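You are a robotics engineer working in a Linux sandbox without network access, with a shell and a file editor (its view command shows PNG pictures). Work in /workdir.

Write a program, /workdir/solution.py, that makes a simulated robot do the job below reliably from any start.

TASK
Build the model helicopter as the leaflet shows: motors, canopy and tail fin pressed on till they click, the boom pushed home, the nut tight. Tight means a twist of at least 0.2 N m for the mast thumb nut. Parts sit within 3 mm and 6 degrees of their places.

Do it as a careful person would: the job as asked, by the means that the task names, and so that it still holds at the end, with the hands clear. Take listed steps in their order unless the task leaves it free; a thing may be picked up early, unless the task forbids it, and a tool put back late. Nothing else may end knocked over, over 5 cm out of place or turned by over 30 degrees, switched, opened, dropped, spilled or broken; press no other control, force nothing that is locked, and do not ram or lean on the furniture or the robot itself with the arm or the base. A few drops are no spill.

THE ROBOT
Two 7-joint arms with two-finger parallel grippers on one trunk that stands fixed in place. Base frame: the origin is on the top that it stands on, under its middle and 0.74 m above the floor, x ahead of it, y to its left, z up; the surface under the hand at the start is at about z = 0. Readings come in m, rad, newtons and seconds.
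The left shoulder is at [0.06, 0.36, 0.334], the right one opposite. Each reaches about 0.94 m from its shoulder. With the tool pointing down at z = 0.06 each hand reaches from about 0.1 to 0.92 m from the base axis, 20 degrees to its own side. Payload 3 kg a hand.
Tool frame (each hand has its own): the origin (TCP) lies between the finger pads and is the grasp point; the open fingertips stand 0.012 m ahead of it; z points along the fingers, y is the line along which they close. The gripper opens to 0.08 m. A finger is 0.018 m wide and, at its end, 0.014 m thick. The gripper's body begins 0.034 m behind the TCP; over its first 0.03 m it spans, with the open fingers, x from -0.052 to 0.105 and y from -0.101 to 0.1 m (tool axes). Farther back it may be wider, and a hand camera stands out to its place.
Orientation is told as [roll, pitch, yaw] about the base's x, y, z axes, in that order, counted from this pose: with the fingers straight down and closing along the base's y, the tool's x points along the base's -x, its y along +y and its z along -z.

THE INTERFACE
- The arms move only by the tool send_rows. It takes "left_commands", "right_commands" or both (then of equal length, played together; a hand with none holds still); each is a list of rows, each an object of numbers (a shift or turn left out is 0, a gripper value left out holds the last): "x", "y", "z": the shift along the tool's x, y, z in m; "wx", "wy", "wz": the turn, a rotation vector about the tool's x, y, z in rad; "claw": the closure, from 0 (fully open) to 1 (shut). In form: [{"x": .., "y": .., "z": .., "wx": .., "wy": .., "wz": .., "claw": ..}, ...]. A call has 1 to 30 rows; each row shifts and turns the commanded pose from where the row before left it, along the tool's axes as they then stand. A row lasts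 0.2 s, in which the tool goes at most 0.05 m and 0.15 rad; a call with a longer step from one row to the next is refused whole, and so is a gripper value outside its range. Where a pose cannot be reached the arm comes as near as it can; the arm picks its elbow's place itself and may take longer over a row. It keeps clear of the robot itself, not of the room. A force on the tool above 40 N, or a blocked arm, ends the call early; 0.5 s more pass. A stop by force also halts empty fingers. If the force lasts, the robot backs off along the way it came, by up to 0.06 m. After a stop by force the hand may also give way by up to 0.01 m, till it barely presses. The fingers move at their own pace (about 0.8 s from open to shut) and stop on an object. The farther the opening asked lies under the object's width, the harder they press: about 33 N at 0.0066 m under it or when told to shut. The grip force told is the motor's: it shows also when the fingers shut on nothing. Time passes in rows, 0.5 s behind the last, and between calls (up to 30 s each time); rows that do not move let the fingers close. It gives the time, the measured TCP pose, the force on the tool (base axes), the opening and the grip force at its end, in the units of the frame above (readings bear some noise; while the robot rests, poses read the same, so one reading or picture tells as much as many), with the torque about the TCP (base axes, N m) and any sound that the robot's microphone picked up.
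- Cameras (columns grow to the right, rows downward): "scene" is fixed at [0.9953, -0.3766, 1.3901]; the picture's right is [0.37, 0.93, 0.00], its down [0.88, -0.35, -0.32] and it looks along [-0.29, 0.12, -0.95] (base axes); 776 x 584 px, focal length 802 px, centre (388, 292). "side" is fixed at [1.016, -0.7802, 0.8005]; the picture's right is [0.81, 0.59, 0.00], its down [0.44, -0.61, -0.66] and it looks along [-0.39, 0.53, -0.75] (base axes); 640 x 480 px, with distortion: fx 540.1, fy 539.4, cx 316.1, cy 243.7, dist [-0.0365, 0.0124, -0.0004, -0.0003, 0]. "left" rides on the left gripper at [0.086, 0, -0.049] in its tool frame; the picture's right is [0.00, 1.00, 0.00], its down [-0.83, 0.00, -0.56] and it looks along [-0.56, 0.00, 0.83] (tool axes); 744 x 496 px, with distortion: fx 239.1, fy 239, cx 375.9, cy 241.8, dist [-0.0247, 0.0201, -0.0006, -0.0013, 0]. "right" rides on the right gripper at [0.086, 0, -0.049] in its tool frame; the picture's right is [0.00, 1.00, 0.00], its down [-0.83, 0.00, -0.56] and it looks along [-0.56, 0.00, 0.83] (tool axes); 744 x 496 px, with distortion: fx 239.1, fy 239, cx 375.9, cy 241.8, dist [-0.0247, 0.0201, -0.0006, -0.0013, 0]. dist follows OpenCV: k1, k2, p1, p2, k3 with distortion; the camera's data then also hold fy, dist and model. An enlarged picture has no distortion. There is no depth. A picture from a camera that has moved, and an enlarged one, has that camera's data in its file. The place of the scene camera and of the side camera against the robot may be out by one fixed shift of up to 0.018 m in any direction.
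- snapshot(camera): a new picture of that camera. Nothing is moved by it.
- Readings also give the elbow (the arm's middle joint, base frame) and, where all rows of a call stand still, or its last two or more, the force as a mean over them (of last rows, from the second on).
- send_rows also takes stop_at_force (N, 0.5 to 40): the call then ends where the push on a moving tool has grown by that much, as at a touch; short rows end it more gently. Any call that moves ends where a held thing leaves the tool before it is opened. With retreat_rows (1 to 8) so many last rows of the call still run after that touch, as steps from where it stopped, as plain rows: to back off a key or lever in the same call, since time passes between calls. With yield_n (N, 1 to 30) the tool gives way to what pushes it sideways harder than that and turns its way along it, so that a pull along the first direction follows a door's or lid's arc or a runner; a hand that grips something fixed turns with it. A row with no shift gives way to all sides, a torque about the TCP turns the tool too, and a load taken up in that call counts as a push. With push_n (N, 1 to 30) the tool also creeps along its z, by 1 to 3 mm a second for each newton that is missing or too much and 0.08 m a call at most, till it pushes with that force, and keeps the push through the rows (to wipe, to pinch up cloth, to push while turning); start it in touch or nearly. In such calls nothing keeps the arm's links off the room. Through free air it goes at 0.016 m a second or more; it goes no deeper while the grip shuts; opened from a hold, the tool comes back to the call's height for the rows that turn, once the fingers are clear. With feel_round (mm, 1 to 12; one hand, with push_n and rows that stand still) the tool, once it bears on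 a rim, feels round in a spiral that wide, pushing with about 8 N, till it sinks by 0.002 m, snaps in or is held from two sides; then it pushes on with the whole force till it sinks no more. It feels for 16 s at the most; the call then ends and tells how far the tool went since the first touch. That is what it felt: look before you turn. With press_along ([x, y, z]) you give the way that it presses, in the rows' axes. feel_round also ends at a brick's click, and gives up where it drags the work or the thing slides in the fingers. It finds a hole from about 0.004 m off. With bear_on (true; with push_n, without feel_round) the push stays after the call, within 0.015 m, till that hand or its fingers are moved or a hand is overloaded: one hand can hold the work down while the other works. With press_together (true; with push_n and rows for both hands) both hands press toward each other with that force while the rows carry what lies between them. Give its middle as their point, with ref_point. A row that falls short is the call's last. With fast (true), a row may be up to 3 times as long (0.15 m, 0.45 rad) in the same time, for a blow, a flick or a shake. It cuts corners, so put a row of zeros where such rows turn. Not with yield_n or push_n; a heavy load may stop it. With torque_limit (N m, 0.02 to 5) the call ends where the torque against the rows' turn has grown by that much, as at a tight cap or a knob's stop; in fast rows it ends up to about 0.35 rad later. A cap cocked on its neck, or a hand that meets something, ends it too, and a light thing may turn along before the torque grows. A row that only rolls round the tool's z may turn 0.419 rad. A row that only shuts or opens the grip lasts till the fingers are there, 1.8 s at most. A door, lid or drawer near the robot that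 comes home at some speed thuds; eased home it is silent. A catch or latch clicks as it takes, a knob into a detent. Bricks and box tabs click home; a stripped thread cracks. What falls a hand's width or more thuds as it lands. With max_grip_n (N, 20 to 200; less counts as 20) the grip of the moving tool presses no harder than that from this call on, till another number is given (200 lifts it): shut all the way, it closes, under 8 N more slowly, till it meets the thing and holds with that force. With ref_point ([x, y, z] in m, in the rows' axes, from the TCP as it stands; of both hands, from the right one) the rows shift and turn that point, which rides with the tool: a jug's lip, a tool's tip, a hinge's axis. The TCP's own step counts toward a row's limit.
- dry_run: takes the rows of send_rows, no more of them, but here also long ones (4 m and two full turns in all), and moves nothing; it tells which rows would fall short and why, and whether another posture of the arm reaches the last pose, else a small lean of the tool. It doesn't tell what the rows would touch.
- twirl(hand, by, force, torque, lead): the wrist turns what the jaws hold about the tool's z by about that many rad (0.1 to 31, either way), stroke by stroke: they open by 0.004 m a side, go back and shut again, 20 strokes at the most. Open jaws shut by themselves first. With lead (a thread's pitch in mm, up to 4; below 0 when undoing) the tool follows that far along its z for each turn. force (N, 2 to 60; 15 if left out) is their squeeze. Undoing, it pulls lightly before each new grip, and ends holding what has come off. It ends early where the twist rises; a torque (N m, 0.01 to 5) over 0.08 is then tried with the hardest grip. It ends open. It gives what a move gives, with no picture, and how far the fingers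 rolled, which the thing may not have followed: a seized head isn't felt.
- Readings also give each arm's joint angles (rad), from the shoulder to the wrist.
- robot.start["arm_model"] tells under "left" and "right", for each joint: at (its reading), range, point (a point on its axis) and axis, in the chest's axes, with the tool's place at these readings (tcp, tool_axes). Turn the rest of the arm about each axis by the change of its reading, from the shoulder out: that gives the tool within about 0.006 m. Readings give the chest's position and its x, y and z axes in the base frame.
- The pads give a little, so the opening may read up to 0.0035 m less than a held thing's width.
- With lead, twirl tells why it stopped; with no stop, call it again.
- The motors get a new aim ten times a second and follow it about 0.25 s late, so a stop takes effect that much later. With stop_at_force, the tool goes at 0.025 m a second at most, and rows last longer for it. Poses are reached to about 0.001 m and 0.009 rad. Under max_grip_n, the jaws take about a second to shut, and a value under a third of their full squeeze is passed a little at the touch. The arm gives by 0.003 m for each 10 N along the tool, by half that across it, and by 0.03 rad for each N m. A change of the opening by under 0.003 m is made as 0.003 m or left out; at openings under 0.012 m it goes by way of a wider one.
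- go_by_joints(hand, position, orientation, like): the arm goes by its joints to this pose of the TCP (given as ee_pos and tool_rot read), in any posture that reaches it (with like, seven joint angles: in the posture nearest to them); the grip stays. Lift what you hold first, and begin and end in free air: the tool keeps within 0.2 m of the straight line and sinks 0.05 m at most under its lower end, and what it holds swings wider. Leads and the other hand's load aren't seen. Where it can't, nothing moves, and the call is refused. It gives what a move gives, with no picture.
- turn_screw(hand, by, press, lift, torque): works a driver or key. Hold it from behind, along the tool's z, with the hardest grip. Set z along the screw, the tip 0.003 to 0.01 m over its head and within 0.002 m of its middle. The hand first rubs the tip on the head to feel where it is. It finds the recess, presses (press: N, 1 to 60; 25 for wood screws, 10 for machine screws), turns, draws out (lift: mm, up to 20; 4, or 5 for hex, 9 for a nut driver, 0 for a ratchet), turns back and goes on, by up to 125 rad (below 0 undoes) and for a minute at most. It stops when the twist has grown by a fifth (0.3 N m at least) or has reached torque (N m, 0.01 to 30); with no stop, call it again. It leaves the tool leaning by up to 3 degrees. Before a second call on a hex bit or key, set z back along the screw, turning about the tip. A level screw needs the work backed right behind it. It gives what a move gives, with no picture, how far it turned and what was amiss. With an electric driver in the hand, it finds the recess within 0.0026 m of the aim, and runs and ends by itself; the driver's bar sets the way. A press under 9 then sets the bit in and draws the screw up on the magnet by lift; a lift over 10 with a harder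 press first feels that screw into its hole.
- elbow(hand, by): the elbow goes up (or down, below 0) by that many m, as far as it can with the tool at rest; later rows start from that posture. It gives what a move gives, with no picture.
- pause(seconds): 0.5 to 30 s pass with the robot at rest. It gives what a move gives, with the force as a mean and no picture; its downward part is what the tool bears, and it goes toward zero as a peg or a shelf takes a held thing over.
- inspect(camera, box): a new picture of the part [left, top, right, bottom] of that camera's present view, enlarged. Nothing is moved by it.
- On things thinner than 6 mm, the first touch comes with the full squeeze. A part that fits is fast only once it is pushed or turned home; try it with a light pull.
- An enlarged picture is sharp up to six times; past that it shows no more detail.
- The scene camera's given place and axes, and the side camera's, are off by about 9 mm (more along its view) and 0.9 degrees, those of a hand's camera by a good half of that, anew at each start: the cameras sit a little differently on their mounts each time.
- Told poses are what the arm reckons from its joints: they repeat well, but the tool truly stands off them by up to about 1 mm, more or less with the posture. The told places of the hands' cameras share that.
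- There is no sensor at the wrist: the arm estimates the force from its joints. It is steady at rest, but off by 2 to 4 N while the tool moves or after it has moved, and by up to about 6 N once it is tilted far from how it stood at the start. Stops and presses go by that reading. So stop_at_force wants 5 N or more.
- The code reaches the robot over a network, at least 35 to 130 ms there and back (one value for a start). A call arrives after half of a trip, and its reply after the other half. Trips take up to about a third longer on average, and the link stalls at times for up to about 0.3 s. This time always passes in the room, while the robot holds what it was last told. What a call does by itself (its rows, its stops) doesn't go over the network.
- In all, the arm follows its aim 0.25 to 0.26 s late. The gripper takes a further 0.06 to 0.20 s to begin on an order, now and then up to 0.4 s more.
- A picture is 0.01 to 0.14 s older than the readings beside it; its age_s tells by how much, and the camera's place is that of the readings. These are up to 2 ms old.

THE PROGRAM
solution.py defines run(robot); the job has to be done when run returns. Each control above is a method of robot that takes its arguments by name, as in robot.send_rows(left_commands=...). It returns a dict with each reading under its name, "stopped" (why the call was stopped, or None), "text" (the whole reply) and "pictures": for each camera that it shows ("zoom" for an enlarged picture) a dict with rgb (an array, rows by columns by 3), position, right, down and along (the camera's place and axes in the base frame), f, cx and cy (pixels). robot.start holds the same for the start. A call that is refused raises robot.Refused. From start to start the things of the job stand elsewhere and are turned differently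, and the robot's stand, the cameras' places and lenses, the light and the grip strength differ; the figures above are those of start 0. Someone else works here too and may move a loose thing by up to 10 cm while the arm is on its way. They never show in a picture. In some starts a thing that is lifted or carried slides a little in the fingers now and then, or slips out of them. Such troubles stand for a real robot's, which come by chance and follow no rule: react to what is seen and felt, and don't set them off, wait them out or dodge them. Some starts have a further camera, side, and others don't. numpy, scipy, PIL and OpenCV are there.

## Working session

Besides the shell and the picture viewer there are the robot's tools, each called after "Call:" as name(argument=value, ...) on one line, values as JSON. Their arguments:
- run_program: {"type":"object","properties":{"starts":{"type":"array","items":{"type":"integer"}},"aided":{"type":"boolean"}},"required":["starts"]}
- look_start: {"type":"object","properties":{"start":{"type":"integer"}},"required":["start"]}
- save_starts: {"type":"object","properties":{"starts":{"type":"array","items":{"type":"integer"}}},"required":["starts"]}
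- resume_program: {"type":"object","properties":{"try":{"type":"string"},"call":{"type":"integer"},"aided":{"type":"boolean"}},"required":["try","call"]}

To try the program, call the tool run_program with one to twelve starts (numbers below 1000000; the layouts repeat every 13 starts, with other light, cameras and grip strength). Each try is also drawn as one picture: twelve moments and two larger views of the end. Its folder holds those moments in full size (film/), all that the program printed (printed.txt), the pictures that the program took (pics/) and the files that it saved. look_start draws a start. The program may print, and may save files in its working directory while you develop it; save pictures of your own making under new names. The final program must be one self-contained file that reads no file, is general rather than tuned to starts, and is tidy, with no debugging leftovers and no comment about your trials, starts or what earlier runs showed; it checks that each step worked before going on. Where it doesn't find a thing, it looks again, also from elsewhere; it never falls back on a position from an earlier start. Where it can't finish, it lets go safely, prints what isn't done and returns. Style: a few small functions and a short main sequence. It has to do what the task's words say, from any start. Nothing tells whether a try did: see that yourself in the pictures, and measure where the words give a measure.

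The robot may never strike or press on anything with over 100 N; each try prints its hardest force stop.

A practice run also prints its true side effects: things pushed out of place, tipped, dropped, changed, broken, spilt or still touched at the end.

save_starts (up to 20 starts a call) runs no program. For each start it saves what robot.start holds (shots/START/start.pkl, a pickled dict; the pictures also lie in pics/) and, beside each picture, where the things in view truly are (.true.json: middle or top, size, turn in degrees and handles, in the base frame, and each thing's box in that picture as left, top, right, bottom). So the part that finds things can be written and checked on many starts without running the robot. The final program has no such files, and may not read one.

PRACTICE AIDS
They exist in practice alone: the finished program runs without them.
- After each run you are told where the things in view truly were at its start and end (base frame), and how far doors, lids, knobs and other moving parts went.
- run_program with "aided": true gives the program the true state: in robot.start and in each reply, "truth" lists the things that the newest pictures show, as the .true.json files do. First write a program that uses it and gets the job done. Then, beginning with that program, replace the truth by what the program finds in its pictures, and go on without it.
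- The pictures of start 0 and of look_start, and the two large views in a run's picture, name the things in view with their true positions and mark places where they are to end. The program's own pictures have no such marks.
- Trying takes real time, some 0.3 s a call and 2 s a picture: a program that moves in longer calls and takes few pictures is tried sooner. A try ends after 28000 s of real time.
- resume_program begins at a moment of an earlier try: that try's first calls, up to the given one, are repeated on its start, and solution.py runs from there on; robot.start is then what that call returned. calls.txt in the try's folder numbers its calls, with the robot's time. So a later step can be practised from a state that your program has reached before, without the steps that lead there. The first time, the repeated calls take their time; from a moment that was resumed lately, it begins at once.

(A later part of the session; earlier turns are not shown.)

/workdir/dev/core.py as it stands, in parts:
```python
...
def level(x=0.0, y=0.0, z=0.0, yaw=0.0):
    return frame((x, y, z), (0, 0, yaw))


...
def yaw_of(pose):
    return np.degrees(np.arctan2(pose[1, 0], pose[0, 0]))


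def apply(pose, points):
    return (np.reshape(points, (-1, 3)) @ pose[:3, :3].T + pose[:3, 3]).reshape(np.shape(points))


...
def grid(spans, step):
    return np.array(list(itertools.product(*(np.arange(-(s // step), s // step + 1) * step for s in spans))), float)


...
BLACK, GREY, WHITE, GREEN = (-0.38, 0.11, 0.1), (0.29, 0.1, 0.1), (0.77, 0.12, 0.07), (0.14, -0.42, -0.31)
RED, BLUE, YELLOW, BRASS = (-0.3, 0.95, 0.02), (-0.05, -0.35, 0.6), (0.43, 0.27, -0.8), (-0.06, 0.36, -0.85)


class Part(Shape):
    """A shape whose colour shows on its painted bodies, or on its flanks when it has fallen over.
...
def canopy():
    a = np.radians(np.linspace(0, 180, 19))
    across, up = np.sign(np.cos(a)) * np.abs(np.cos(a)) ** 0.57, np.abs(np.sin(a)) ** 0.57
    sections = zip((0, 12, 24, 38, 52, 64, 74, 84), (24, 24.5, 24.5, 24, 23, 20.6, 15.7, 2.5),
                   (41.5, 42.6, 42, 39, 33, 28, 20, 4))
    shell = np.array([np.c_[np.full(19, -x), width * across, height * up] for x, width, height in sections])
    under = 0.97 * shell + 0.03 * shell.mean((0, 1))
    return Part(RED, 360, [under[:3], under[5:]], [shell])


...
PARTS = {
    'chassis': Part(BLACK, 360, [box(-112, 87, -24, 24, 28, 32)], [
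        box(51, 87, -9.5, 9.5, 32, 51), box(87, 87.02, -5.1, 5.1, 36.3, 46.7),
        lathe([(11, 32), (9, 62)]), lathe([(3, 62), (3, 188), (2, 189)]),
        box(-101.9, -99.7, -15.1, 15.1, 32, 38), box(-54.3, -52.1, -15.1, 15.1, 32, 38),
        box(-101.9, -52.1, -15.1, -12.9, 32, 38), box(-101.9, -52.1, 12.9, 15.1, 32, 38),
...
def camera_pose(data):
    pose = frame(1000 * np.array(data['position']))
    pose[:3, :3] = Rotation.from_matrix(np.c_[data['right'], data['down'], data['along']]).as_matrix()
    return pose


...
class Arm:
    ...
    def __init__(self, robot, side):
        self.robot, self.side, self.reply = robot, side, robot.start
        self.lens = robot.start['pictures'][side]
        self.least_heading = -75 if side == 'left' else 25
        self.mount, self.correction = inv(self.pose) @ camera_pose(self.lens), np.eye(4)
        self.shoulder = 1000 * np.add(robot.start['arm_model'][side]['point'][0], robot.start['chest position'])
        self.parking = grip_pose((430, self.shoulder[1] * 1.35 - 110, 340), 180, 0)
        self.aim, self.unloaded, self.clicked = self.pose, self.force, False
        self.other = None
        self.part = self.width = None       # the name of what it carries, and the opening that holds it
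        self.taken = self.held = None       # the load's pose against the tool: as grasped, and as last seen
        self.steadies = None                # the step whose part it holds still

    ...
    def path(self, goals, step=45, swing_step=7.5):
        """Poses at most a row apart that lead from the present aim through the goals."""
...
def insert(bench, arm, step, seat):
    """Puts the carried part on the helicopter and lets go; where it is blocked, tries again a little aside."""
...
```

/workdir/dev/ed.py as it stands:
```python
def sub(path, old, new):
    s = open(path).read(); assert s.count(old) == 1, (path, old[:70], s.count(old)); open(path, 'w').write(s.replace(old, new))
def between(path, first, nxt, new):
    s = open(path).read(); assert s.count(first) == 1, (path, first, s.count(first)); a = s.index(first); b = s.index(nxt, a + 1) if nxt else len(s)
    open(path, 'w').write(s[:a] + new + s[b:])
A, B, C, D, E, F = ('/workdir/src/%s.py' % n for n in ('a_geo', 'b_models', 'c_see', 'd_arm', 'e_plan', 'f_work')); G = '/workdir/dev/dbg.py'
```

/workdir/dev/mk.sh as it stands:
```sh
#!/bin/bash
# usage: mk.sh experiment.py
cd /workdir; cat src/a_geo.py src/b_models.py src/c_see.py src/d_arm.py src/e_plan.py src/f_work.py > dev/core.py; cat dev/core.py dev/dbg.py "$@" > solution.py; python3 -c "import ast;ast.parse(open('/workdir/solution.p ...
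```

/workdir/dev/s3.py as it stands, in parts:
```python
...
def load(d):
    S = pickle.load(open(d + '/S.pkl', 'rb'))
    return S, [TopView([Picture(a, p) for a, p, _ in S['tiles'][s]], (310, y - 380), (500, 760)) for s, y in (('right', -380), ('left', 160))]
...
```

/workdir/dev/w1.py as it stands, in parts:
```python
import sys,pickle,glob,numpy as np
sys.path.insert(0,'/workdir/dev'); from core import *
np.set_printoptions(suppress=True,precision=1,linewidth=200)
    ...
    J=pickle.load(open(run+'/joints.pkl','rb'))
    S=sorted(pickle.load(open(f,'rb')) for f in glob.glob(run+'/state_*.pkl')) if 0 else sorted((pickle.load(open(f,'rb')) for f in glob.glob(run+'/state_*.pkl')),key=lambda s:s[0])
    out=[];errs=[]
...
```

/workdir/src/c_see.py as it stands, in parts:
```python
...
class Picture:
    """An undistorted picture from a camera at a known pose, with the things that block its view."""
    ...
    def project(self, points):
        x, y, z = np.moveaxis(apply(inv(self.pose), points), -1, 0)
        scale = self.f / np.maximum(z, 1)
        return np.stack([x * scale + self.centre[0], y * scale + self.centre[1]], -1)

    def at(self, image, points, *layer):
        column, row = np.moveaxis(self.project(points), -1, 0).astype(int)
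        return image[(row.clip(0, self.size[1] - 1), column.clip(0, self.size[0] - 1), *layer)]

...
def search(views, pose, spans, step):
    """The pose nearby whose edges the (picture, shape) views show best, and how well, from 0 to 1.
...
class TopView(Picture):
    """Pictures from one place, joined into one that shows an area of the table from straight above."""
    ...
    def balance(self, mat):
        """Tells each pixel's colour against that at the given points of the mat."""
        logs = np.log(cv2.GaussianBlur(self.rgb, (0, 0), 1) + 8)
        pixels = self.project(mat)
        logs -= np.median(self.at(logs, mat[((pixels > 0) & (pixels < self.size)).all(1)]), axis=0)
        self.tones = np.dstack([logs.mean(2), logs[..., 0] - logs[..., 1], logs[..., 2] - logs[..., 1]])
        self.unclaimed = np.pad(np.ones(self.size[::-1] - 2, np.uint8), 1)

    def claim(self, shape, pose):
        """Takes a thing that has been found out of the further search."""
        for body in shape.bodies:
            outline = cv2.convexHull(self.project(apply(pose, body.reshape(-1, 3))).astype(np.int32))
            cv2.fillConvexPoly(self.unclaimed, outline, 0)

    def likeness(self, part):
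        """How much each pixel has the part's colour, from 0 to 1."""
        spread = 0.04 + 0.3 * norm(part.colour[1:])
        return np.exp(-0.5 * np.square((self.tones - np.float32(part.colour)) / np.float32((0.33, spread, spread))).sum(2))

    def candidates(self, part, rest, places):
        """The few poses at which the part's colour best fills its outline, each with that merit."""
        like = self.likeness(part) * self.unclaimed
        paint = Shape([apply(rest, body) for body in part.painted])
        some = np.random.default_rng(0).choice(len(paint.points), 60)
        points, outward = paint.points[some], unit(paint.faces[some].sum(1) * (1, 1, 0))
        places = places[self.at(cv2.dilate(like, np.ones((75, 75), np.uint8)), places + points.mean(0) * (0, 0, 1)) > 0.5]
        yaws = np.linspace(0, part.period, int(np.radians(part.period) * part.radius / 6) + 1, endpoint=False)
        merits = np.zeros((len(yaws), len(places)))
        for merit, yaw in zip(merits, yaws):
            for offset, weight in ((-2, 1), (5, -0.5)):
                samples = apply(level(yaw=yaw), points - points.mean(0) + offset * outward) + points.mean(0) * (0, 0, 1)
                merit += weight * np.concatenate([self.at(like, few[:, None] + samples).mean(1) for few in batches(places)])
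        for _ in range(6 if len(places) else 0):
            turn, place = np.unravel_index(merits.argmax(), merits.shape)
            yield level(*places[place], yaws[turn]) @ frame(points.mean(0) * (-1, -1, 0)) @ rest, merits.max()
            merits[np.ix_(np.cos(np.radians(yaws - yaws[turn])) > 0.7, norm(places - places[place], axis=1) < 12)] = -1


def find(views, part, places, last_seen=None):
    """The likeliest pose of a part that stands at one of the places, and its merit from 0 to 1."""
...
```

```bash
cd /workdir; grep -h "find" runs/027_start200/log.txt | head -22 | cut -c1-110; echo; for s in 200 201 202 203 204 205 206 207 208 209; do grep -h "find" runs/027_start$s/log.txt | head -15 | sed "s/.*find \['\(.\{1,7\}\).*'\] \([0-9.]*\).*/\1:\2/; s/.*find \[\] \([0-9.]*\).*/chas:\1/" | tr '\n' ' '; echo; done; awk '/===== yellow/{f=1} /===== nut/{f=0} f' runs/027_start201/log.txt | sed 's/  */ /g' | grep -v " view" | cut -c1-170
```

```text
  26   18s   find [] 0.55 [ 562.22 -196.74    8.94   90.45    1.  ]
  26   18s   find ['black rotor'] 0.55 [ 596.99 -554.11    8.92    0.77    1.  ]
  26   18s   find ['yellow rotor'] 0.59 [ 596.55 -494.78    8.92    0.77    1.  ]
  26   18s   find ['boom'] 0.69 [706.77  34.62  20.96  90.6    1.  ]
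  26   18s   find ['canopy'] 0.22 [ 678.46 -324.37    8.93  105.42    1.  ]
  38   58s   find [] 0.67 [ 564.23 -197.22    8.94   90.45    1.  ]
  38   58s   find ['black rotor'] 0.54 [ 597.01 -555.11    8.92    0.97    1.  ]
  38   58s   find ['yellow rotor'] 0.63 [ 596.55 -494.78    8.92    0.97    1.  ]
  38   58s   find ['boom'] 0.68 [706.77  34.62  20.96  90.6    1.  ]
  38   58s   find ['canopy'] 0.59 [ 693.89 -320.75    8.93   90.35    1.  ]
  38   58s   find ['white gear'] 0.78 [504.03 203.7    8.96   0.     1.  ]
  38   58s   find ['grey gear'] 0.80 [607.53 204.99   8.96   0.     1.  ]
  38   58s   find ['balance bar'] 0.64 [ 575.51 -439.      8.93    1.02    1.  ]
  38   58s   find ['battery'] 0.86 [ 484.19 -363.08    8.93   95.29    1.  ]
  38   58s   find ['swash plate'] 0.66 [ 701.15 -155.56    8.94   91.26    1.  ]
  38   58s   find ['blue motor'] 0.57 [ 702.47 -220.      8.94    0.      1.  ]
  38   58s   find ['red motor'] 0.52 [ 702.9  -275.49    8.94    0.      1.  ]
  38   58s   find ['nut'] 0.49 [699.84 -40.99   8.95   0.     1.  ]
  38   58s   find ['fin'] 0.55 [625.79 108.12   8.96  92.51   1.  ]
  38   58s   find ['sleeve'] 0.75 [702.81 -95.87   8.95   0.     1.  ]
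 588  748s   find [] 0.56 [ 559.51 -200.44    9.27   90.43    1.  ]

chas:0.55 black r:0.55 yellow :0.59 boom:0.69 canopy:0.22 chas:0.67 black r:0.54 yellow :0.63 boom:0.68 canopy:0.59 white g:0.78 grey ge:0.80 balance:0.64 battery:0.86 swash p:0.66 
chas:0.69 black r:0.60 yellow :0.64 boom:0.71 canopy:0.63 white g:0.74 grey ge:0.73 balance:0.66 battery:0.81 swash p:0.68 blue mo:0.58 red mot:0.55 nut:0.53 fin:0.65 sleeve:0.66 
chas:0.68 black r:0.55 yellow :0.58 boom:0.73 canopy:0.63 white g:0.73 grey ge:0.78 balance:0.60 battery:0.84 swash p:0.69 blue mo:0.57 red mot:0.57 nut:0.56 fin:0.60 sleeve:0.71 
chas:0.67 black r:0.60 yellow :0.62 boom:0.65 canopy:0.56 white g:0.70 grey ge:0.72 balance:0.62 battery:0.74 swash p:0.62 blue mo:0.49 red mot:0.57 nut:0.54 fin:0.60 sleeve:0.61 
chas:0.58 black r:0.41 yellow :0.64 boom:0.70 canopy:0.56 white g:0.71 grey ge:0.74 balance:0.53 battery:0.82 swash p:0.65 blue mo:0.52 red mot:0.51 nut:0.49 fin:0.65 sleeve:0.79 
chas:0.67 black r:0.57 yellow :0.62 boom:0.69 canopy:0.62 white g:0.72 grey ge:0.75 balance:0.70 battery:0.88 swash p:0.64 blue mo:0.53 red mot:0.55 nut:0.52 fin:0.60 sleeve:0.68 
chas:0.61 black r:0.56 yellow :0.60 boom:0.74 canopy:0.62 white g:0.73 grey ge:0.71 balance:0.65 battery:0.79 swash p:0.65 blue mo:0.52 red mot:0.51 nut:0.53 fin:0.60 sleeve:0.77 
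chas:0.66 black r:0.53 yellow :0.59 boom:0.68 canopy:0.64 white g:0.74 grey ge:0.78 balance:0.58 battery:0.83 swash p:0.68 blue mo:0.58 red mot:0.58 nut:0.53 fin:0.66 sleeve:0.75 
chas:0.57 black r:0.58 yellow :0.62 boom:0.72 canopy:0.57 white g:0.73 grey ge:0.73 balance:0.66 battery:0.72 swash p:0.65 blue mo:0.50 red mot:0.51 nut:0.55 fin:0.65 sleeve:0.77 
chas:0.64 black r:0.52 yellow :0.59 boom:0.77 canopy:0.60 white g:0.77 grey ge:0.84 balance:0.64 battery:0.85 swash p:0.69 blue mo:0.59 red mot:0.56 nut:0.51 fin:0.64 sleeve:0.70 
 526 687s ===== yellow rotor real 2101
 527 687s plan ('right head 60 lean 42', 'right head 150 lean 42')
 530 694s fit 83 part:approach yellow rotor sh 0.66 d [-0.23 0.09 0.15 -0. -0. -0.25] at [ 540.95 -548.4 28.14]
 538 702s held yellow rotor 16.8 of 18.0 38.7
 541 708s fit 84 model:insert yellow rotor sh 0.65 d [ 0.02 -0.13 -0.07 -0. -0.01 -0.18] at [ 507.65 -256.72 49.93]
 542 708s fit 85 model:insert yellow rotor sh 0.90 d [-0.04 0.07 0. 0. 0. 0. ] at [ 507.6 -256.65 198.51]
 544 711s fit 86 load:insert yellow rotor sh 0.81 d [-0.12 -0.16 1.01 -0.01 -0.83 13.82] at [ 507.59 -257.12 230.41]
 551 720s GAP 0.3 lateral [0.43 0.06 0.29] F [-0.2, 1.6, 1.4]
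 555 726s fit 87 model:seen_in_place yellow rotor sh 0.64 d [ 0.1 0.04 0.12 -0. 0. 0.19] at [ 507.82 -256.63 49.63]
 556 726s fit 88 seen_in_place:<genexpr> yellow rotor sh 0.57 d [-0.13 -0.06 1.57 0.11 -0.26 4.41] at [ 507.78 -256.74 156.51]
 556 726s TRUTH ([0.508, -0.257, 0.162], -86.0, 0, [0.154, 0.17]) ([0.507, -0.268, 0.104], 90.0, 0, [0.009, 0.198])
 556 726s ===== balance bar real 2206
 557 726s plan ('right head 135 lean 42', 'right head 135 lean 42')
 560 732s fit 89 part:approach balance bar sh 0.72 d [-0.47 0.49 0.04 -0. -0. 0.27] at [ 520.76 -492.22 29.03]
 565 738s held balance bar 14.7 of 16.0 39.2
 568 743s fit 90 model:insert balance bar sh 0.62 d [ 0.14 -0.14 0.06 -0. -0. -0.08] at [ 507.83 -256.74 50.06]
 569 743s fit 91 model:insert balance bar sh 0.66 d [-0. 0.01 0. 0. 0. 0. ] at [ 507.82 -256.72 198.69]
 571 746s fit 92 load:insert balance bar sh 0.72 d [ 0.37 -0.03 1.01 0.01 0.1 0.02] at [ 507.76 -256.21 231.81]
 574 752s GAP 0.5 lateral [ 0.05 -0.05 0.47] F [-0.7, 0.8, -3.2]
 578 757s fit 93 model:seen_in_place balance bar sh 0.58 d [-0.36 0.08 0.05 -0. -0. 0.12] at [ 507.59 -256.67 49.74]
 579 757s fit 94 seen_in_place:<genexpr> balance bar sh 0.76 d [-0.01 0.06 -0.36 0.01 0.06 0.08] at [ 507.49 -256.71 170.58]
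 579 757s TRUTH ([0.507, -0.257, 0.177], 90.0, 0, [0.17, 0.184]) ([0.507, -0.268, 0.104], 90.0, 0, [0.009, 0.198])
```

```bash
cd /workdir; cat > dev/t2.py <<'E'
import sys,re,glob,ast,numpy as np,collections
for run in sorted(glob.glob('/workdir/runs/%s_*'%sys.argv[1])):
    step=None; out=[]; gaps=collections.Counter()
    for l in open(run+'/log.txt'):
        m=re.search(r'===== (.*) real',l)
        if m: step=m.group(1)
        if '  TRUTH' in l and 'SOUGHT' not in l and step in('black rotor','yellow rotor','balance bar','battery','canopy','swash plate','fin'):
            a,b=[ast.literal_eval(x) for x in re.findall(r'\(\[.*?\]\)',l)]
            out.append('%s %+.0f'%(step[:3],(a[1]-b[1]+45)%90-45))
        if ' GAP ' in l: gaps[step]+=1
        if 'feel_round' in l: gaps['feel '+step]+=1
        m=re.search(r'load:insert (.*rotor|balance bar) sh (\S+) d \[(.*?)\]',l)
        if m: v=m.group(3).split(); out.append('(%.0f)'%(float(v[5])))
    print(run[-3:],' '.join(out),{k:v for k,v in gaps.items() if v>1 or 'feel' in k})
E
python3 dev/t2.py 026;python3 dev/t2.py 027
```

```text
103 bat +0 can +1 swa +2 fin -1 (0) bla +0 (-0) yel +1 (1) bal -1 {}
104 bat +0 can +0 swa -1 fin +2 (-0) bla +0 (13) yel +0 (-0) bal +0 {'feel blue motor': 1, 'blue motor': 2, 'feel battery': 1, 'sleeve': 2}
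105 bat +0 can +0 swa +1 {}
t14 bat +1 can +0 swa +0 fin -1 (1) bla +0 (5) yel -1 (1) bal -1 {'feel battery': 1, 'feel canopy': 1}
t15 bat +0 can +0 swa +1 fin -1 (1) bla +0 (9) yel +1 (-0) bal +0 {'feel battery': 1, 'feel boom': 1}
t16 bat +1 can +1 swa +0 fin -2 (8) bla +3 (10) yel +1 (0) bal +1 {'feel battery': 1}
t18 bat +0 can +0 swa +0 fin +2 (5) bla +0 (8) yel +0 (-0) bal +0 {'feel battery': 1}
t21 bat +0 can +1 swa +0 fin +4 (6) bla -1 (14) yel -1 (-0) bal -1 {'feel blue motor': 1, 'swash plate': 2, 'feel boom': 1}
200 bat +1 can +0 swa +0 fin -2 (1) bla +0 (12) yel +0 (-0) bal +0 {}
201 bat +0 can +0 swa +0 fin +2 (4) bla +0 (14) yel +4 (0) bal +0 {'feel battery': 1, 'feel boom': 1, 'sleeve': 2}
202 bat +0 can +0 swa +3 fin +0 (3) bla +0 (6) yel +0 (-0) bal +0 {'feel battery': 1}
203 bat +0 can +0 swa +1 fin +2 (9) bla +1 (8) yel +0 (-0) bal +0 {'feel boom': 1}
204 bat +1 can +0 swa +1 fin -2 (10) bla +2 (8) yel +0 (0) bal +0 {'nut': 3}
205 bat +0 can -1 swa +1 fin -1 (7) bla +0 (13) yel +0 (0) bal +0 {'feel boom': 1}
206 bat +0 can -1 swa +1 fin +1 (8) bla +0 (8) yel +0 (-0) bal +1 {'feel boom': 1}
207 bat +1 can +0 swa +0 fin +3 (5) bla +0 (11) yel +0 (-0) bal +0 {'feel battery': 1, 'feel canopy': 1, 'feel boom': 1}
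208 bat +1 can +0 swa -2 fin +5 (1) bla +1 (7) yel +0 (1) bal +0 {'feel battery': 1, 'feel canopy': 1}
209 bat +0 can +1 swa +0 fin +1 (1) bla +1 (5) yel +1 (-0) bal +1 {'feel battery': 1, 'feel canopy': 1}
```

```bash
cd /workdir; ls runs/027_start200/pics | head -60 | tr '\n' ' '; sed -n 14,40p runs/027_start200/calls.txt | tr '\n' ';'; grep -h "fit [0-3] " runs/027_start200/log.txt | cut -c1-150
```

```text
000_left.json 000_left.png 000_right.json 000_right.png 000_scene.json 000_scene.png 000_side.json 000_side.png 003_zoom.json 003_zoom.png 005_zoom.json 005_zoom.png 007_zoom.json 007_zoom.png 011_zoom.json 011_zoom.png 013_zoom.json 013_zoom.png 015_zoom.json 015_zoom.png 019_zoom.json 019_zoom.png 020_zoom.json 020_zoom.png 021_zoom.json 021_zoom.png 022_zoom.json 022_zoom.png 026_zoom.json 026_zoom.png 027_zoom.json 027_zoom.png 028_zoom.json 028_zoom.png 029_zoom.json 029_zoom.png 033_zoom.json 033_zoom.png 034_zoom.json 034_zoom.png 035_zoom.json 035_zoom.png 036_zoom.json 036_zoom.png 040_zoom.json 040_zoom.png 041_zoom.json 041_zoom.png 042_zoom.json 042_zoom.png 043_zoom.json 043_zoom.png 049_zoom.json 049_zoom.png 057_zoom.json 057_zoom.png 058_zoom.json 058_zoom.png 060_zoom.json 060_zoom.png 14 10.1 s inspect;15 13.2 s send_rows;16 14.2 s send_rows;17 14.2 s inspect;18 14.3 s inspect;19 14.3 s inspect;20 14.4 s inspect;21 16.7 s send_rows;22 18.5 s send_rows;23 18.5 s inspect;24 18.6 s inspect;25 18.6 s inspect;26 18.7 s inspect;27 50.5 s send_rows;28 53.0 s send_rows;29 53.0 s inspect;30 53.1 s inspect;31 53.2 s inspect;32 53.2 s inspect;33 56.2 s send_rows;34 58.1 s send_rows;35 58.1 s inspect;36 58.2 s inspect;37 58.2 s inspect;38 58.3 s inspect;39 68.0 s dry_run;40 72.4 s send_rows;   7    5s   fit 0 calibrate:run  sh 0.63 d [ 1.2  -0.93  8.02  0.18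  0.08  0.01] at [ 1.2  -0.93  8.02]
  14   10s   fit 1 calibrate:run  sh 0.69 d [-2.89  3.3  -0.82 -0.21 -0.12  0.09] at [-2.89  3.3  -0.82]
  26   18s   fit 2 overviews:survey  sh 0.52 d [ 32.18 -56.41  -0.06   0.    -0.     0.44] at [ 592.18 -166.41    8.94]
  42   74s   fit 3 part:approach red motor sh 0.73 d [ 2.33  1.72 -0.23 -0.   -0.    0.  ] at [ 705.22 -273.77   36.21]
```

```bash
cd /workdir; python3 - <<'E'
import cv2,numpy as np,json
ims=[]
for row in (('026','027','028','029'),('040','041','042','043')):
    r=[]
    for n in row:
        im=cv2.imread(f'runs/027_start200/pics/{n}_zoom.png'); j=json.load(open(f'runs/027_start200/pics/{n}_zoom.json'))
        print(n,im.shape,j.get('age_s'),np.round(j['position'],4),j['f'] if 'f' in j else j.keys())
        r.append(cv2.resize(im,(450,300)))
    ims.append(np.hstack(r))
cv2.imwrite('m.png',np.vstack(ims))
E
```

```text
026 (500, 744, 3) 0.048 [ 0.4903 -0.3788  0.3996] 596.6
027 (500, 744, 3) 0.041 [ 0.4902 -0.3793  0.3996] 588.1
028 (500, 744, 3) 0.034 [ 0.49   -0.3799  0.3997] 751.9
029 (500, 744, 3) 0.027 [ 0.4903 -0.3799  0.3998] 735.0
040 (500, 744, 3) 0.049 [ 0.4896 -0.38    0.3995] 590.8
041 (500, 744, 3) 0.032 [ 0.4896 -0.3799  0.3996] 590.8
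042 (500, 744, 3) 0.035 [ 0.4898 -0.3795  0.3996] 746.0
043 (500, 744, 3) 0.028 [ 0.4897 -0.3796  0.3996] 738.1
```

View /workdir/m.png

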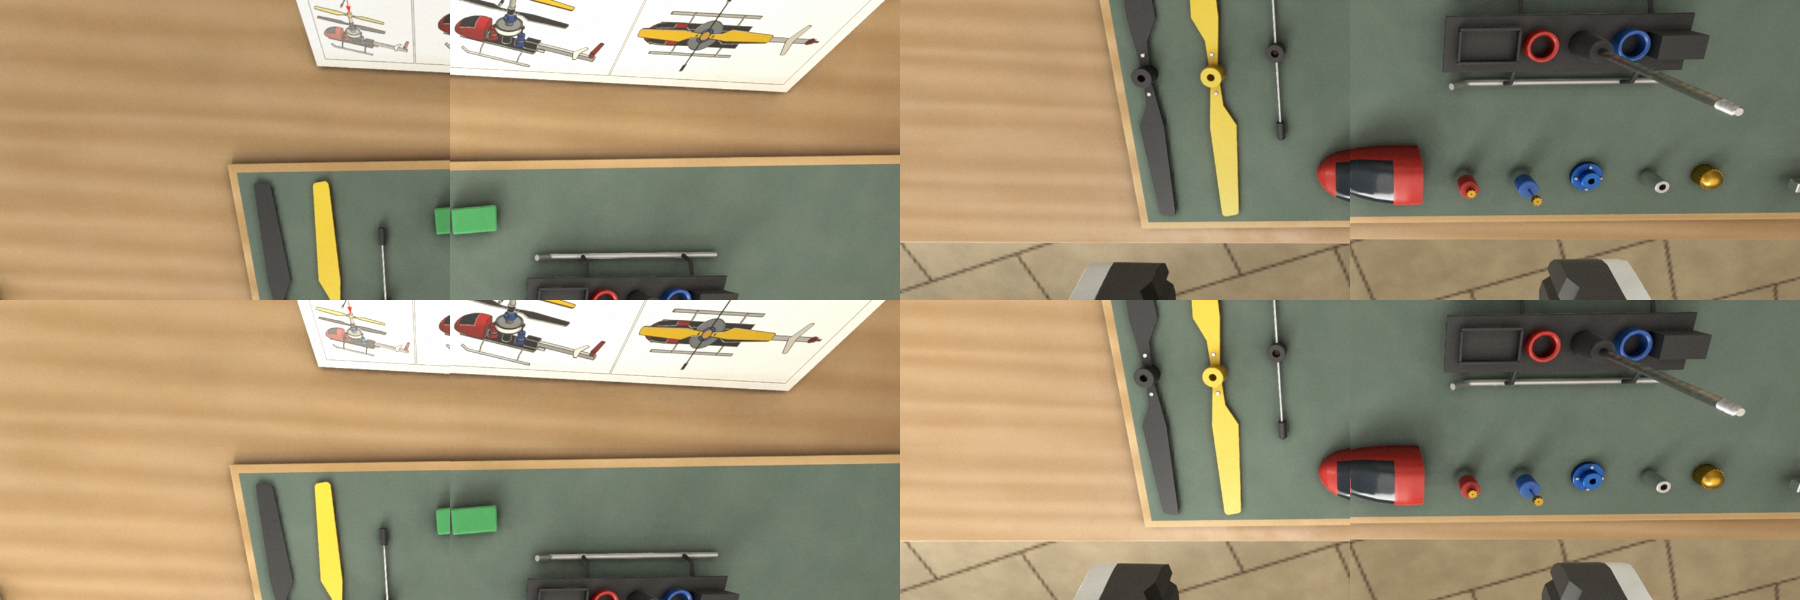

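```bash
cd /workdir; cat > dev/s9.py <<'E'
import sys,pickle,glob,json,numpy as np,cv2
sys.path.insert(0,'/workdir/dev'); from core import *
np.set_printoptions(suppress=True,precision=2,linewidth=200)
run='/workdir/runs/'+sys.argv[1]
st=sorted((pickle.load(open(f,'rb')) for f in glob.glob(run+'/state_*.pkl')),key=lambda s:s[0])[0][1]
def view(first,arm,y):
    tiles=[]
    for n in range(first,first+4):
        j=json.load(open(f'{run}/pics/{n:03d}_zoom.json')); j['rgb']=cv2.imread(f'{run}/pics/{n:03d}_zoom.png')[...,::-1]
        tiles.append(Picture(j,camera_pose(j)@st['arms'][arm]['correction']))
    v=TopView(tiles,(310,y-380),(500,760)); v.balance(apply(st['board'],grid((150,400,0),10))); return v
places=apply(st['board'],grid((165,420,0),3.5)); ims=[]
for first in (26,40):
    v=view(first,1,-380); p=PARTS['canopy']
    for pose,m in v.candidates(p,level(),places):
        pose0=pose
        for span,step in ((8,2),(4.5,1.5),(1,1)): pose,a=search([(v,p)],pose,(span,span,0,0,0,span),step)
        print(first,'%.2f'%m,pose0[:2,3],'%.0f'%yaw_of(pose0),'->',pose[:2,3],'%.0f'%yaw_of(pose),'%.2f'%a)
    c=v.project(np.array([697,-363,20.])).astype(int)
    ims.append(np.hstack([v.rgb[c[1]-120:c[1]+80,c[0]-150:c[0]+250].clip(0,255),np.repeat(255*v.likeness(p)[c[1]-120:c[1]+80,c[0]-150:c[0]+250,None],3,2)]))
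cv2.imwrite('/workdir/m.png',cv2.resize(np.vstack(ims)[...,::-1].astype(np.uint8),None,fx=1.5,fy=1.5))
E
export OMP_NUM_THREADS=1 OPENBLAS_NUM_THREADS=1; python3 dev/s9.py 027_start200
```

```text
26 0.39 [ 673.38 -335.83] -117 -> [ 690.23 -332.86] -118 0.25
26 0.38 [ 669.55 -328.6 ] 113 -> [ 678.46 -324.37] 105 0.35
26 0.36 [ 668.76 -394.54] -109 -> [ 678.44 -389.55] -116 0.27
26 0.36 [ 728.75 -267.58] 65 -> [ 735.37 -267.4 ] 69 0.16
26 0.34 [ 701.58 -344.3 ] -97 -> [ 706.   -346.49] -93 0.30
26 0.33 [ 678.36 -263.84] 105 -> [ 686.85 -275.99] 103 0.13
40 0.44 [ 697.85 -322.32] 89 -> [ 693.89 -320.75] 90 0.89
40 0.40 [ 673.38 -335.83] -117 -> [ 690.13 -332.57] -118 0.28
40 0.36 [ 666.05 -328.63] 113 -> [ 673.6  -324.83] 109 0.31
40 0.36 [ 668.76 -394.54] -109 -> [ 677.02 -392.12] -112 0.25
40 0.35 [ 728.75 -267.58] 65 -> [ 735.98 -271.  ] 59 0.17
40 0.34 [ 708.09 -344.67] -93 -> [ 713.68 -344.12] -90 0.32
```

View /workdir/m.png

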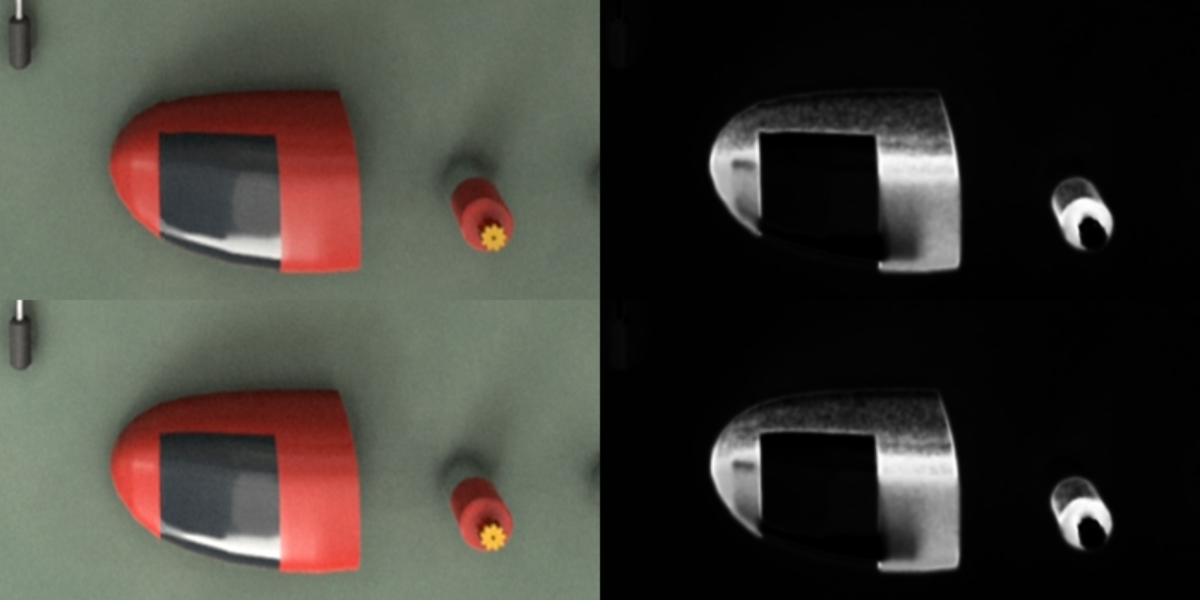

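```bash
cd /workdir; cat > dev/s10.py <<'E'
import sys,pickle,glob,json,time,numpy as np,cv2
sys.path.insert(0,'/workdir/dev'); from core import *
np.set_printoptions(suppress=True,precision=2,linewidth=200)
def load(run):
    st=sorted((pickle.load(open(f,'rb')) for f in glob.glob(run+'/state_*.pkl')),key=lambda s:s[0])[0][1]
    files=sorted(glob.glob(run+'/pics/*_zoom.json'))[6:14]; views=[]
    for arm,y in ((0,160),(1,-380)):
        tiles=[]
        for f in files[4*arm:4*arm+4]:
            j=json.load(open(f)); j['rgb']=cv2.imread(f[:-4]+'png')[...,::-1]
            tiles.append(Picture(j,camera_pose(j)@st['arms'][arm]['correction']))
        v=TopView(tiles,(310,y-380),(500,760)); v.balance(apply(st['board'],grid((150,400,0),10))); views.append(v)
    return st,views
if __name__=='__main__':
  runs=sorted(glob.glob('/workdir/runs/02[6-9]_*')+glob.glob('/workdir/runs/03*_*'))
  if sys.argv[1]=='tones':
    T={}
    for run in runs:
        st,views=load(run)
        for n,p in PARTS.items():
            pts=apply(st['loose'][n],p.paint); v=views[int(pts[:,1].mean()<-110)]
            t=v.at(v.tones,pts); like=v.at(v.likeness(p),pts)
            T.setdefault(n,[]).append(np.r_[np.median(t[like>0.02],0),like.mean()])
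    for n,t in T.items(): print(n,PARTS[n].colour,'med',np.median(t,0),'lo',np.min(t,0),'hi',np.max(t,0))
  else:
    for run in runs[int(sys.argv[2])::int(sys.argv[3])]:
        st,views=load(run); t=time.time(); out=[]
        places=apply(st['board'],grid((165,420,0),3.5))
        for n,p in PARTS.items():
            pose,m=find(views,p,places)
            e=norm((pose-st['loose'][n])[:2,3]) if pose is not None else 999
            out.append('%s%.2f'%(n[:3],m)+('!%.0f'%e if e>4 else ''))
            for v in views: v.claim(p,st['loose'][n])
        print(run[-3:],'%.0fs'%(time.time()-t),' '.join(out))
E
export OMP_NUM_THREADS=1 OPENBLAS_NUM_THREADS=1; python3 dev/s10.py tones
```

```text
chassis [-0.38  0.11  0.1 ] med [-0.47  0.12  0.09  0.87] lo [-0.61  0.11  0.08  0.7 ] hi [-0.39  0.13  0.1   0.95]
black rotor [-0.38  0.11  0.1 ] med [-0.3   0.11  0.1   0.81] lo [-0.41  0.1   0.09  0.71] hi [-0.19  0.11  0.11  0.95]
yellow rotor [ 0.43  0.27 -0.8 ] med [ 0.42  0.28 -0.76  0.85] lo [ 0.32  0.1  -0.86  0.62] hi [ 0.57  0.29 -0.61  0.91]
boom [0.77 0.12 0.07] med [0.78 0.13 0.04 0.84] lo [0.73 0.08 0.03 0.77] hi [0.81 0.14 0.07 0.88]
canopy [-0.3   0.95  0.02] med [-0.08  1.    0.05  0.54] lo [-0.23  0.95  0.04  0.45] hi [0.04 1.14 0.06 0.66]
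white gear [0.77 0.12 0.07] med [0.74 0.13 0.04 0.9 ] lo [0.71 0.11 0.03 0.85] hi [0.79 0.14 0.05 0.96]
grey gear [0.29 0.1  0.1 ] med [0.29 0.1  0.1  0.99] lo [0.23 0.1  0.09 0.97] hi [0.33 0.11 0.11 1.  ]
balance bar [-0.38  0.11  0.1 ] med [-0.28  0.11  0.1   0.85] lo [-0.34  0.11  0.09  0.78] hi [-0.19  0.12  0.11  0.89]
battery [ 0.14 -0.42 -0.31] med [ 0.12 -0.42 -0.31  0.98] lo [ 0.05 -0.5  -0.36  0.75] hi [ 0.21 -0.35 -0.25  1.  ]
swash plate [-0.05 -0.35  0.6 ] med [ 0.   -0.52  0.63  0.58] lo [-0.34 -0.54  0.57  0.43] hi [ 0.2  -0.48  0.66  0.64]
blue motor [-0.05 -0.35  0.6 ] med [-0.   -0.16  0.55  0.62] lo [-0.11 -0.28  0.49  0.44] hi [ 0.07 -0.1   0.61  0.81]
red motor [-0.3   0.95  0.02] med [-0.16  0.86  0.04  0.59] lo [-0.39  0.78  0.01  0.43] hi [-0.04  1.1   0.05  0.63]
nut [-0.06  0.36 -0.85] med [-0.31  0.37 -0.86  0.47] lo [-0.4   0.35 -0.92  0.42] hi [-0.07  0.39 -0.83  0.58]
fin [-0.3   0.95  0.02] med [-0.55  1.01 -0.01  0.65] lo [-0.76  0.9  -0.03  0.49] hi [-0.39  1.11  0.02  0.81]
sleeve [0.77 0.12 0.07] med [0.62 0.11 0.08 0.39] lo [0.47 0.07 0.05 0.19] hi [0.77 0.13 0.12 0.62]
```

```bash
cd /workdir; export OMP_NUM_THREADS=1 OPENBLAS_NUM_THREADS=1; cat > /tmp/e3.py <<'E'
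exec(open('/workdir/dev/ed.py').read())
sub(B, "    return Part(RED, 360, [under[:3], under[5:]], [shell])", "    return Part(SCARLET, 360, [under[:3], under[5:]], [shell])")
sub(B, "(0.43, 0.27, -0.8), (-0.06, 0.36, -0.85)\n", "(0.43, 0.27, -0.8), (-0.15, 0.36, -0.85)\nSCARLET = (-0.18, 1.12, 0.05)\n")
sub(C, "        for _ in range(6 if len(places) else 0):", "        for _ in range(10 if len(places) else 0):")
sub(C, "yaws[turn])) > 0.7,", "yaws[turn])) > 0.95,")
E
python3 dev/s10.py find 0 2 > /tmp/a0.txt & python3 dev/s10.py find 1 2 > /tmp/a1.txt; wait; cat /tmp/a0.txt /tmp/a1.txt | sort; python3 /tmp/e3.py; dev/mk.sh; echo; python3 dev/s10.py find 0 2 > /tmp/a0.txt & python3 dev/s10.py find 1 2 > /tmp/a1.txt; wait; cat /tmp/a0.txt /tmp/a1.txt | sort
```

```text
103 22s cha0.63 bla0.60 yel0.61 boo0.73 can0.62 whi0.77 gre0.76 bal0.63 bat0.81 swa0.64 blu0.51 red0.52 nut0.52 fin0.64 sle0.69
104 24s cha0.66 bla0.58 yel0.61 boo0.72 can0.61 whi0.69 gre0.71 bal0.68 bat0.70 swa0.59 blu0.50 red0.50 nut0.55 fin0.61 sle0.77
105 21s cha0.67 bla0.52 yel0.49 boo0.74 can0.61 whi0.72 gre0.80 bal0.60 bat0.83 swa0.69 blu0.63 red0.62 nut0.53 fin0.66 sle0.67
200 20s cha0.55 bla0.55 yel0.59 boo0.69 can0.22!16 whi0.76 gre0.79 bal0.64 bat0.91 swa0.66 blu0.58 red0.56 nut0.50 fin0.55 sle0.74
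201 23s cha0.69 bla0.60 yel0.64 boo0.71 can0.63 whi0.74 gre0.73 bal0.66 bat0.81 swa0.68 blu0.58 red0.55 nut0.53 fin0.65 sle0.66
202 23s cha0.68 bla0.55 yel0.58 boo0.73 can0.63 whi0.73 gre0.78 bal0.60 bat0.84 swa0.69 blu0.57 red0.57 nut0.56 fin0.60 sle0.71
203 24s cha0.67 bla0.60 yel0.62 boo0.65 can0.56 whi0.70 gre0.72 bal0.62 bat0.74 swa0.62 blu0.49 red0.57 nut0.54 fin0.60 sle0.61
204 23s cha0.58 bla0.41 yel0.64 boo0.70 can0.56 whi0.71 gre0.74 bal0.53 bat0.82 swa0.65 blu0.52 red0.51 nut0.49 fin0.65 sle0.79
205 21s cha0.67 bla0.57 yel0.62 boo0.69 can0.62 whi0.72 gre0.75 bal0.70 bat0.88 swa0.64 blu0.53 red0.55 nut0.52 fin0.60 sle0.68
206 23s cha0.61 bla0.56 yel0.60 boo0.74 can0.62 whi0.73 gre0.71 bal0.65 bat0.79 swa0.65 blu0.52 red0.51 nut0.53 fin0.60 sle0.77
207 21s cha0.66 bla0.53 yel0.59 boo0.68 can0.64 whi0.74 gre0.78 bal0.58 bat0.83 swa0.68 blu0.58 red0.58 nut0.53 fin0.66 sle0.75
208 21s cha0.57 bla0.58 yel0.62 boo0.72 can0.57 whi0.73 gre0.73 bal0.66 bat0.72 swa0.65 blu0.50 red0.51 nut0.55 fin0.65 sle0.77
209 21s cha0.64 bla0.52 yel0.59 boo0.77 can0.60 whi0.77 gre0.84 bal0.64 bat0.85 swa0.69 blu0.59 red0.56 nut0.51 fin0.64 sle0.70
t14 23s cha0.65 bla0.59 yel0.60 boo0.75 can0.61 whi0.82 gre0.83 bal0.69 bat0.79 swa0.65 blu0.55 red0.60 nut0.53 fin0.69 sle0.73
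t15 19s cha0.64 bla0.55 yel0.61 boo0.68 can0.61 whi0.78 gre0.77 bal0.67 bat0.93 swa0.60 blu0.63 red0.59 nut0.47 fin0.61 sle0.65
t16 21s cha0.58 bla0.53 yel0.68 boo0.72 can0.62 whi0.72 gre0.71 bal0.68 bat0.90 swa0.66 blu0.61 red0.57 nut0.48 fin0.59 sle0.69
t18 24s cha0.66 bla0.57 yel0.61 boo0.68 can0.58 whi0.75 gre0.78 bal0.65 bat0.90 swa0.65 blu0.62 red0.61 nut0.52 fin0.59 sle0.67
t21 22s cha0.59 bla0.69 yel0.73 boo0.62 can0.61 whi0.67 gre0.70 bal0.68 bat0.74 swa0.58 blu0.59 red0.60 nut0.46 fin0.62 sle0.60

103 23s cha0.63 bla0.60 yel0.61 boo0.73 can0.64 whi0.77 gre0.76 bal0.63 bat0.81 swa0.64 blu0.51 red0.52 nut0.55 fin0.62 sle0.69
104 25s cha0.66 bla0.58 yel0.61 boo0.72 can0.64 whi0.69 gre0.71 bal0.68 bat0.70 swa0.59 blu0.50 red0.50 nut0.56 fin0.61 sle0.77
105 23s cha0.67 bla0.52 yel0.49 boo0.74 can0.64 whi0.72 gre0.80 bal0.60 bat0.83 swa0.69 blu0.63 red0.62 nut0.54 fin0.66 sle0.67
200 24s cha0.55 bla0.55 yel0.59 boo0.69 can0.54 whi0.76 gre0.79 bal0.64 bat0.91 swa0.66 blu0.58 red0.56 nut0.52 fin0.55 sle0.74
201 28s cha0.69 bla0.60 yel0.64 boo0.71 can0.64 whi0.74 gre0.73 bal0.66 bat0.81 swa0.68 blu0.58 red0.55 nut0.54 fin0.65 sle0.66
202 28s cha0.68 bla0.55 yel0.58 boo0.73 can0.66 whi0.73 gre0.78 bal0.60 bat0.84 swa0.69 blu0.57 red0.57 nut0.56 fin0.62 sle0.71
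203 30s cha0.67 bla0.60 yel0.62 boo0.65 can0.58 whi0.70 gre0.72 bal0.62 bat0.74 swa0.62 blu0.49 red0.57 nut0.55 fin0.61 sle0.61
204 28s cha0.58 bla0.41 yel0.64 boo0.70 can0.62 whi0.71 gre0.74 bal0.53 bat0.82 swa0.65 blu0.52 red0.51 nut0.50 fin0.65 sle0.79
205 26s cha0.67 bla0.57 yel0.62 boo0.69 can0.64 whi0.72 gre0.75 bal0.70 bat0.88 swa0.64 blu0.53 red0.55 nut0.53 fin0.62 sle0.68
206 27s cha0.61 bla0.56 yel0.60 boo0.74 can0.65 whi0.73 gre0.71 bal0.65 bat0.79 swa0.65 blu0.52 red0.51 nut0.53 fin0.60 sle0.77
207 27s cha0.66 bla0.53 yel0.59 boo0.68 can0.68 whi0.74 gre0.78 bal0.58 bat0.83 swa0.68 blu0.58 red0.58 nut0.54 fin0.62 sle0.75
208 25s cha0.57 bla0.58 yel0.62 boo0.72 can0.59 whi0.73 gre0.73 bal0.66 bat0.72 swa0.65 blu0.50 red0.51 nut0.55 fin0.69 sle0.77
209 25s cha0.64 bla0.52 yel0.59 boo0.77 can0.63 whi0.77 gre0.84 bal0.64 bat0.85 swa0.69 blu0.59 red0.56 nut0.52 fin0.69 sle0.70
t14 26s cha0.65 bla0.59 yel0.60 boo0.75 can0.66 whi0.82 gre0.83 bal0.69 bat0.79 swa0.65 blu0.55 red0.60 nut0.53 fin0.69 sle0.73
t15 22s cha0.64 bla0.55 yel0.61 boo0.68 can0.64 whi0.78 gre0.77 bal0.67 bat0.93 swa0.60 blu0.63 red0.59 nut0.48 fin0.61 sle0.65
t16 24s cha0.58 bla0.53 yel0.68 boo0.72 can0.65 whi0.72 gre0.71 bal0.68 bat0.90 swa0.66 blu0.61 red0.57 nut0.51 fin0.62 sle0.69
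t18 28s cha0.66 bla0.57 yel0.61 boo0.68 can0.63 whi0.75 gre0.78 bal0.65 bat0.90 swa0.65 blu0.62 red0.61 nut0.52 fin0.59 sle0.67
t21 24s cha0.59 bla0.69 yel0.73 boo0.62 can0.64 whi0.67 gre0.70 bal0.68 bat0.74 swa0.58 blu0.59 red0.60 nut0.49 fin0.62 sle0.60
```

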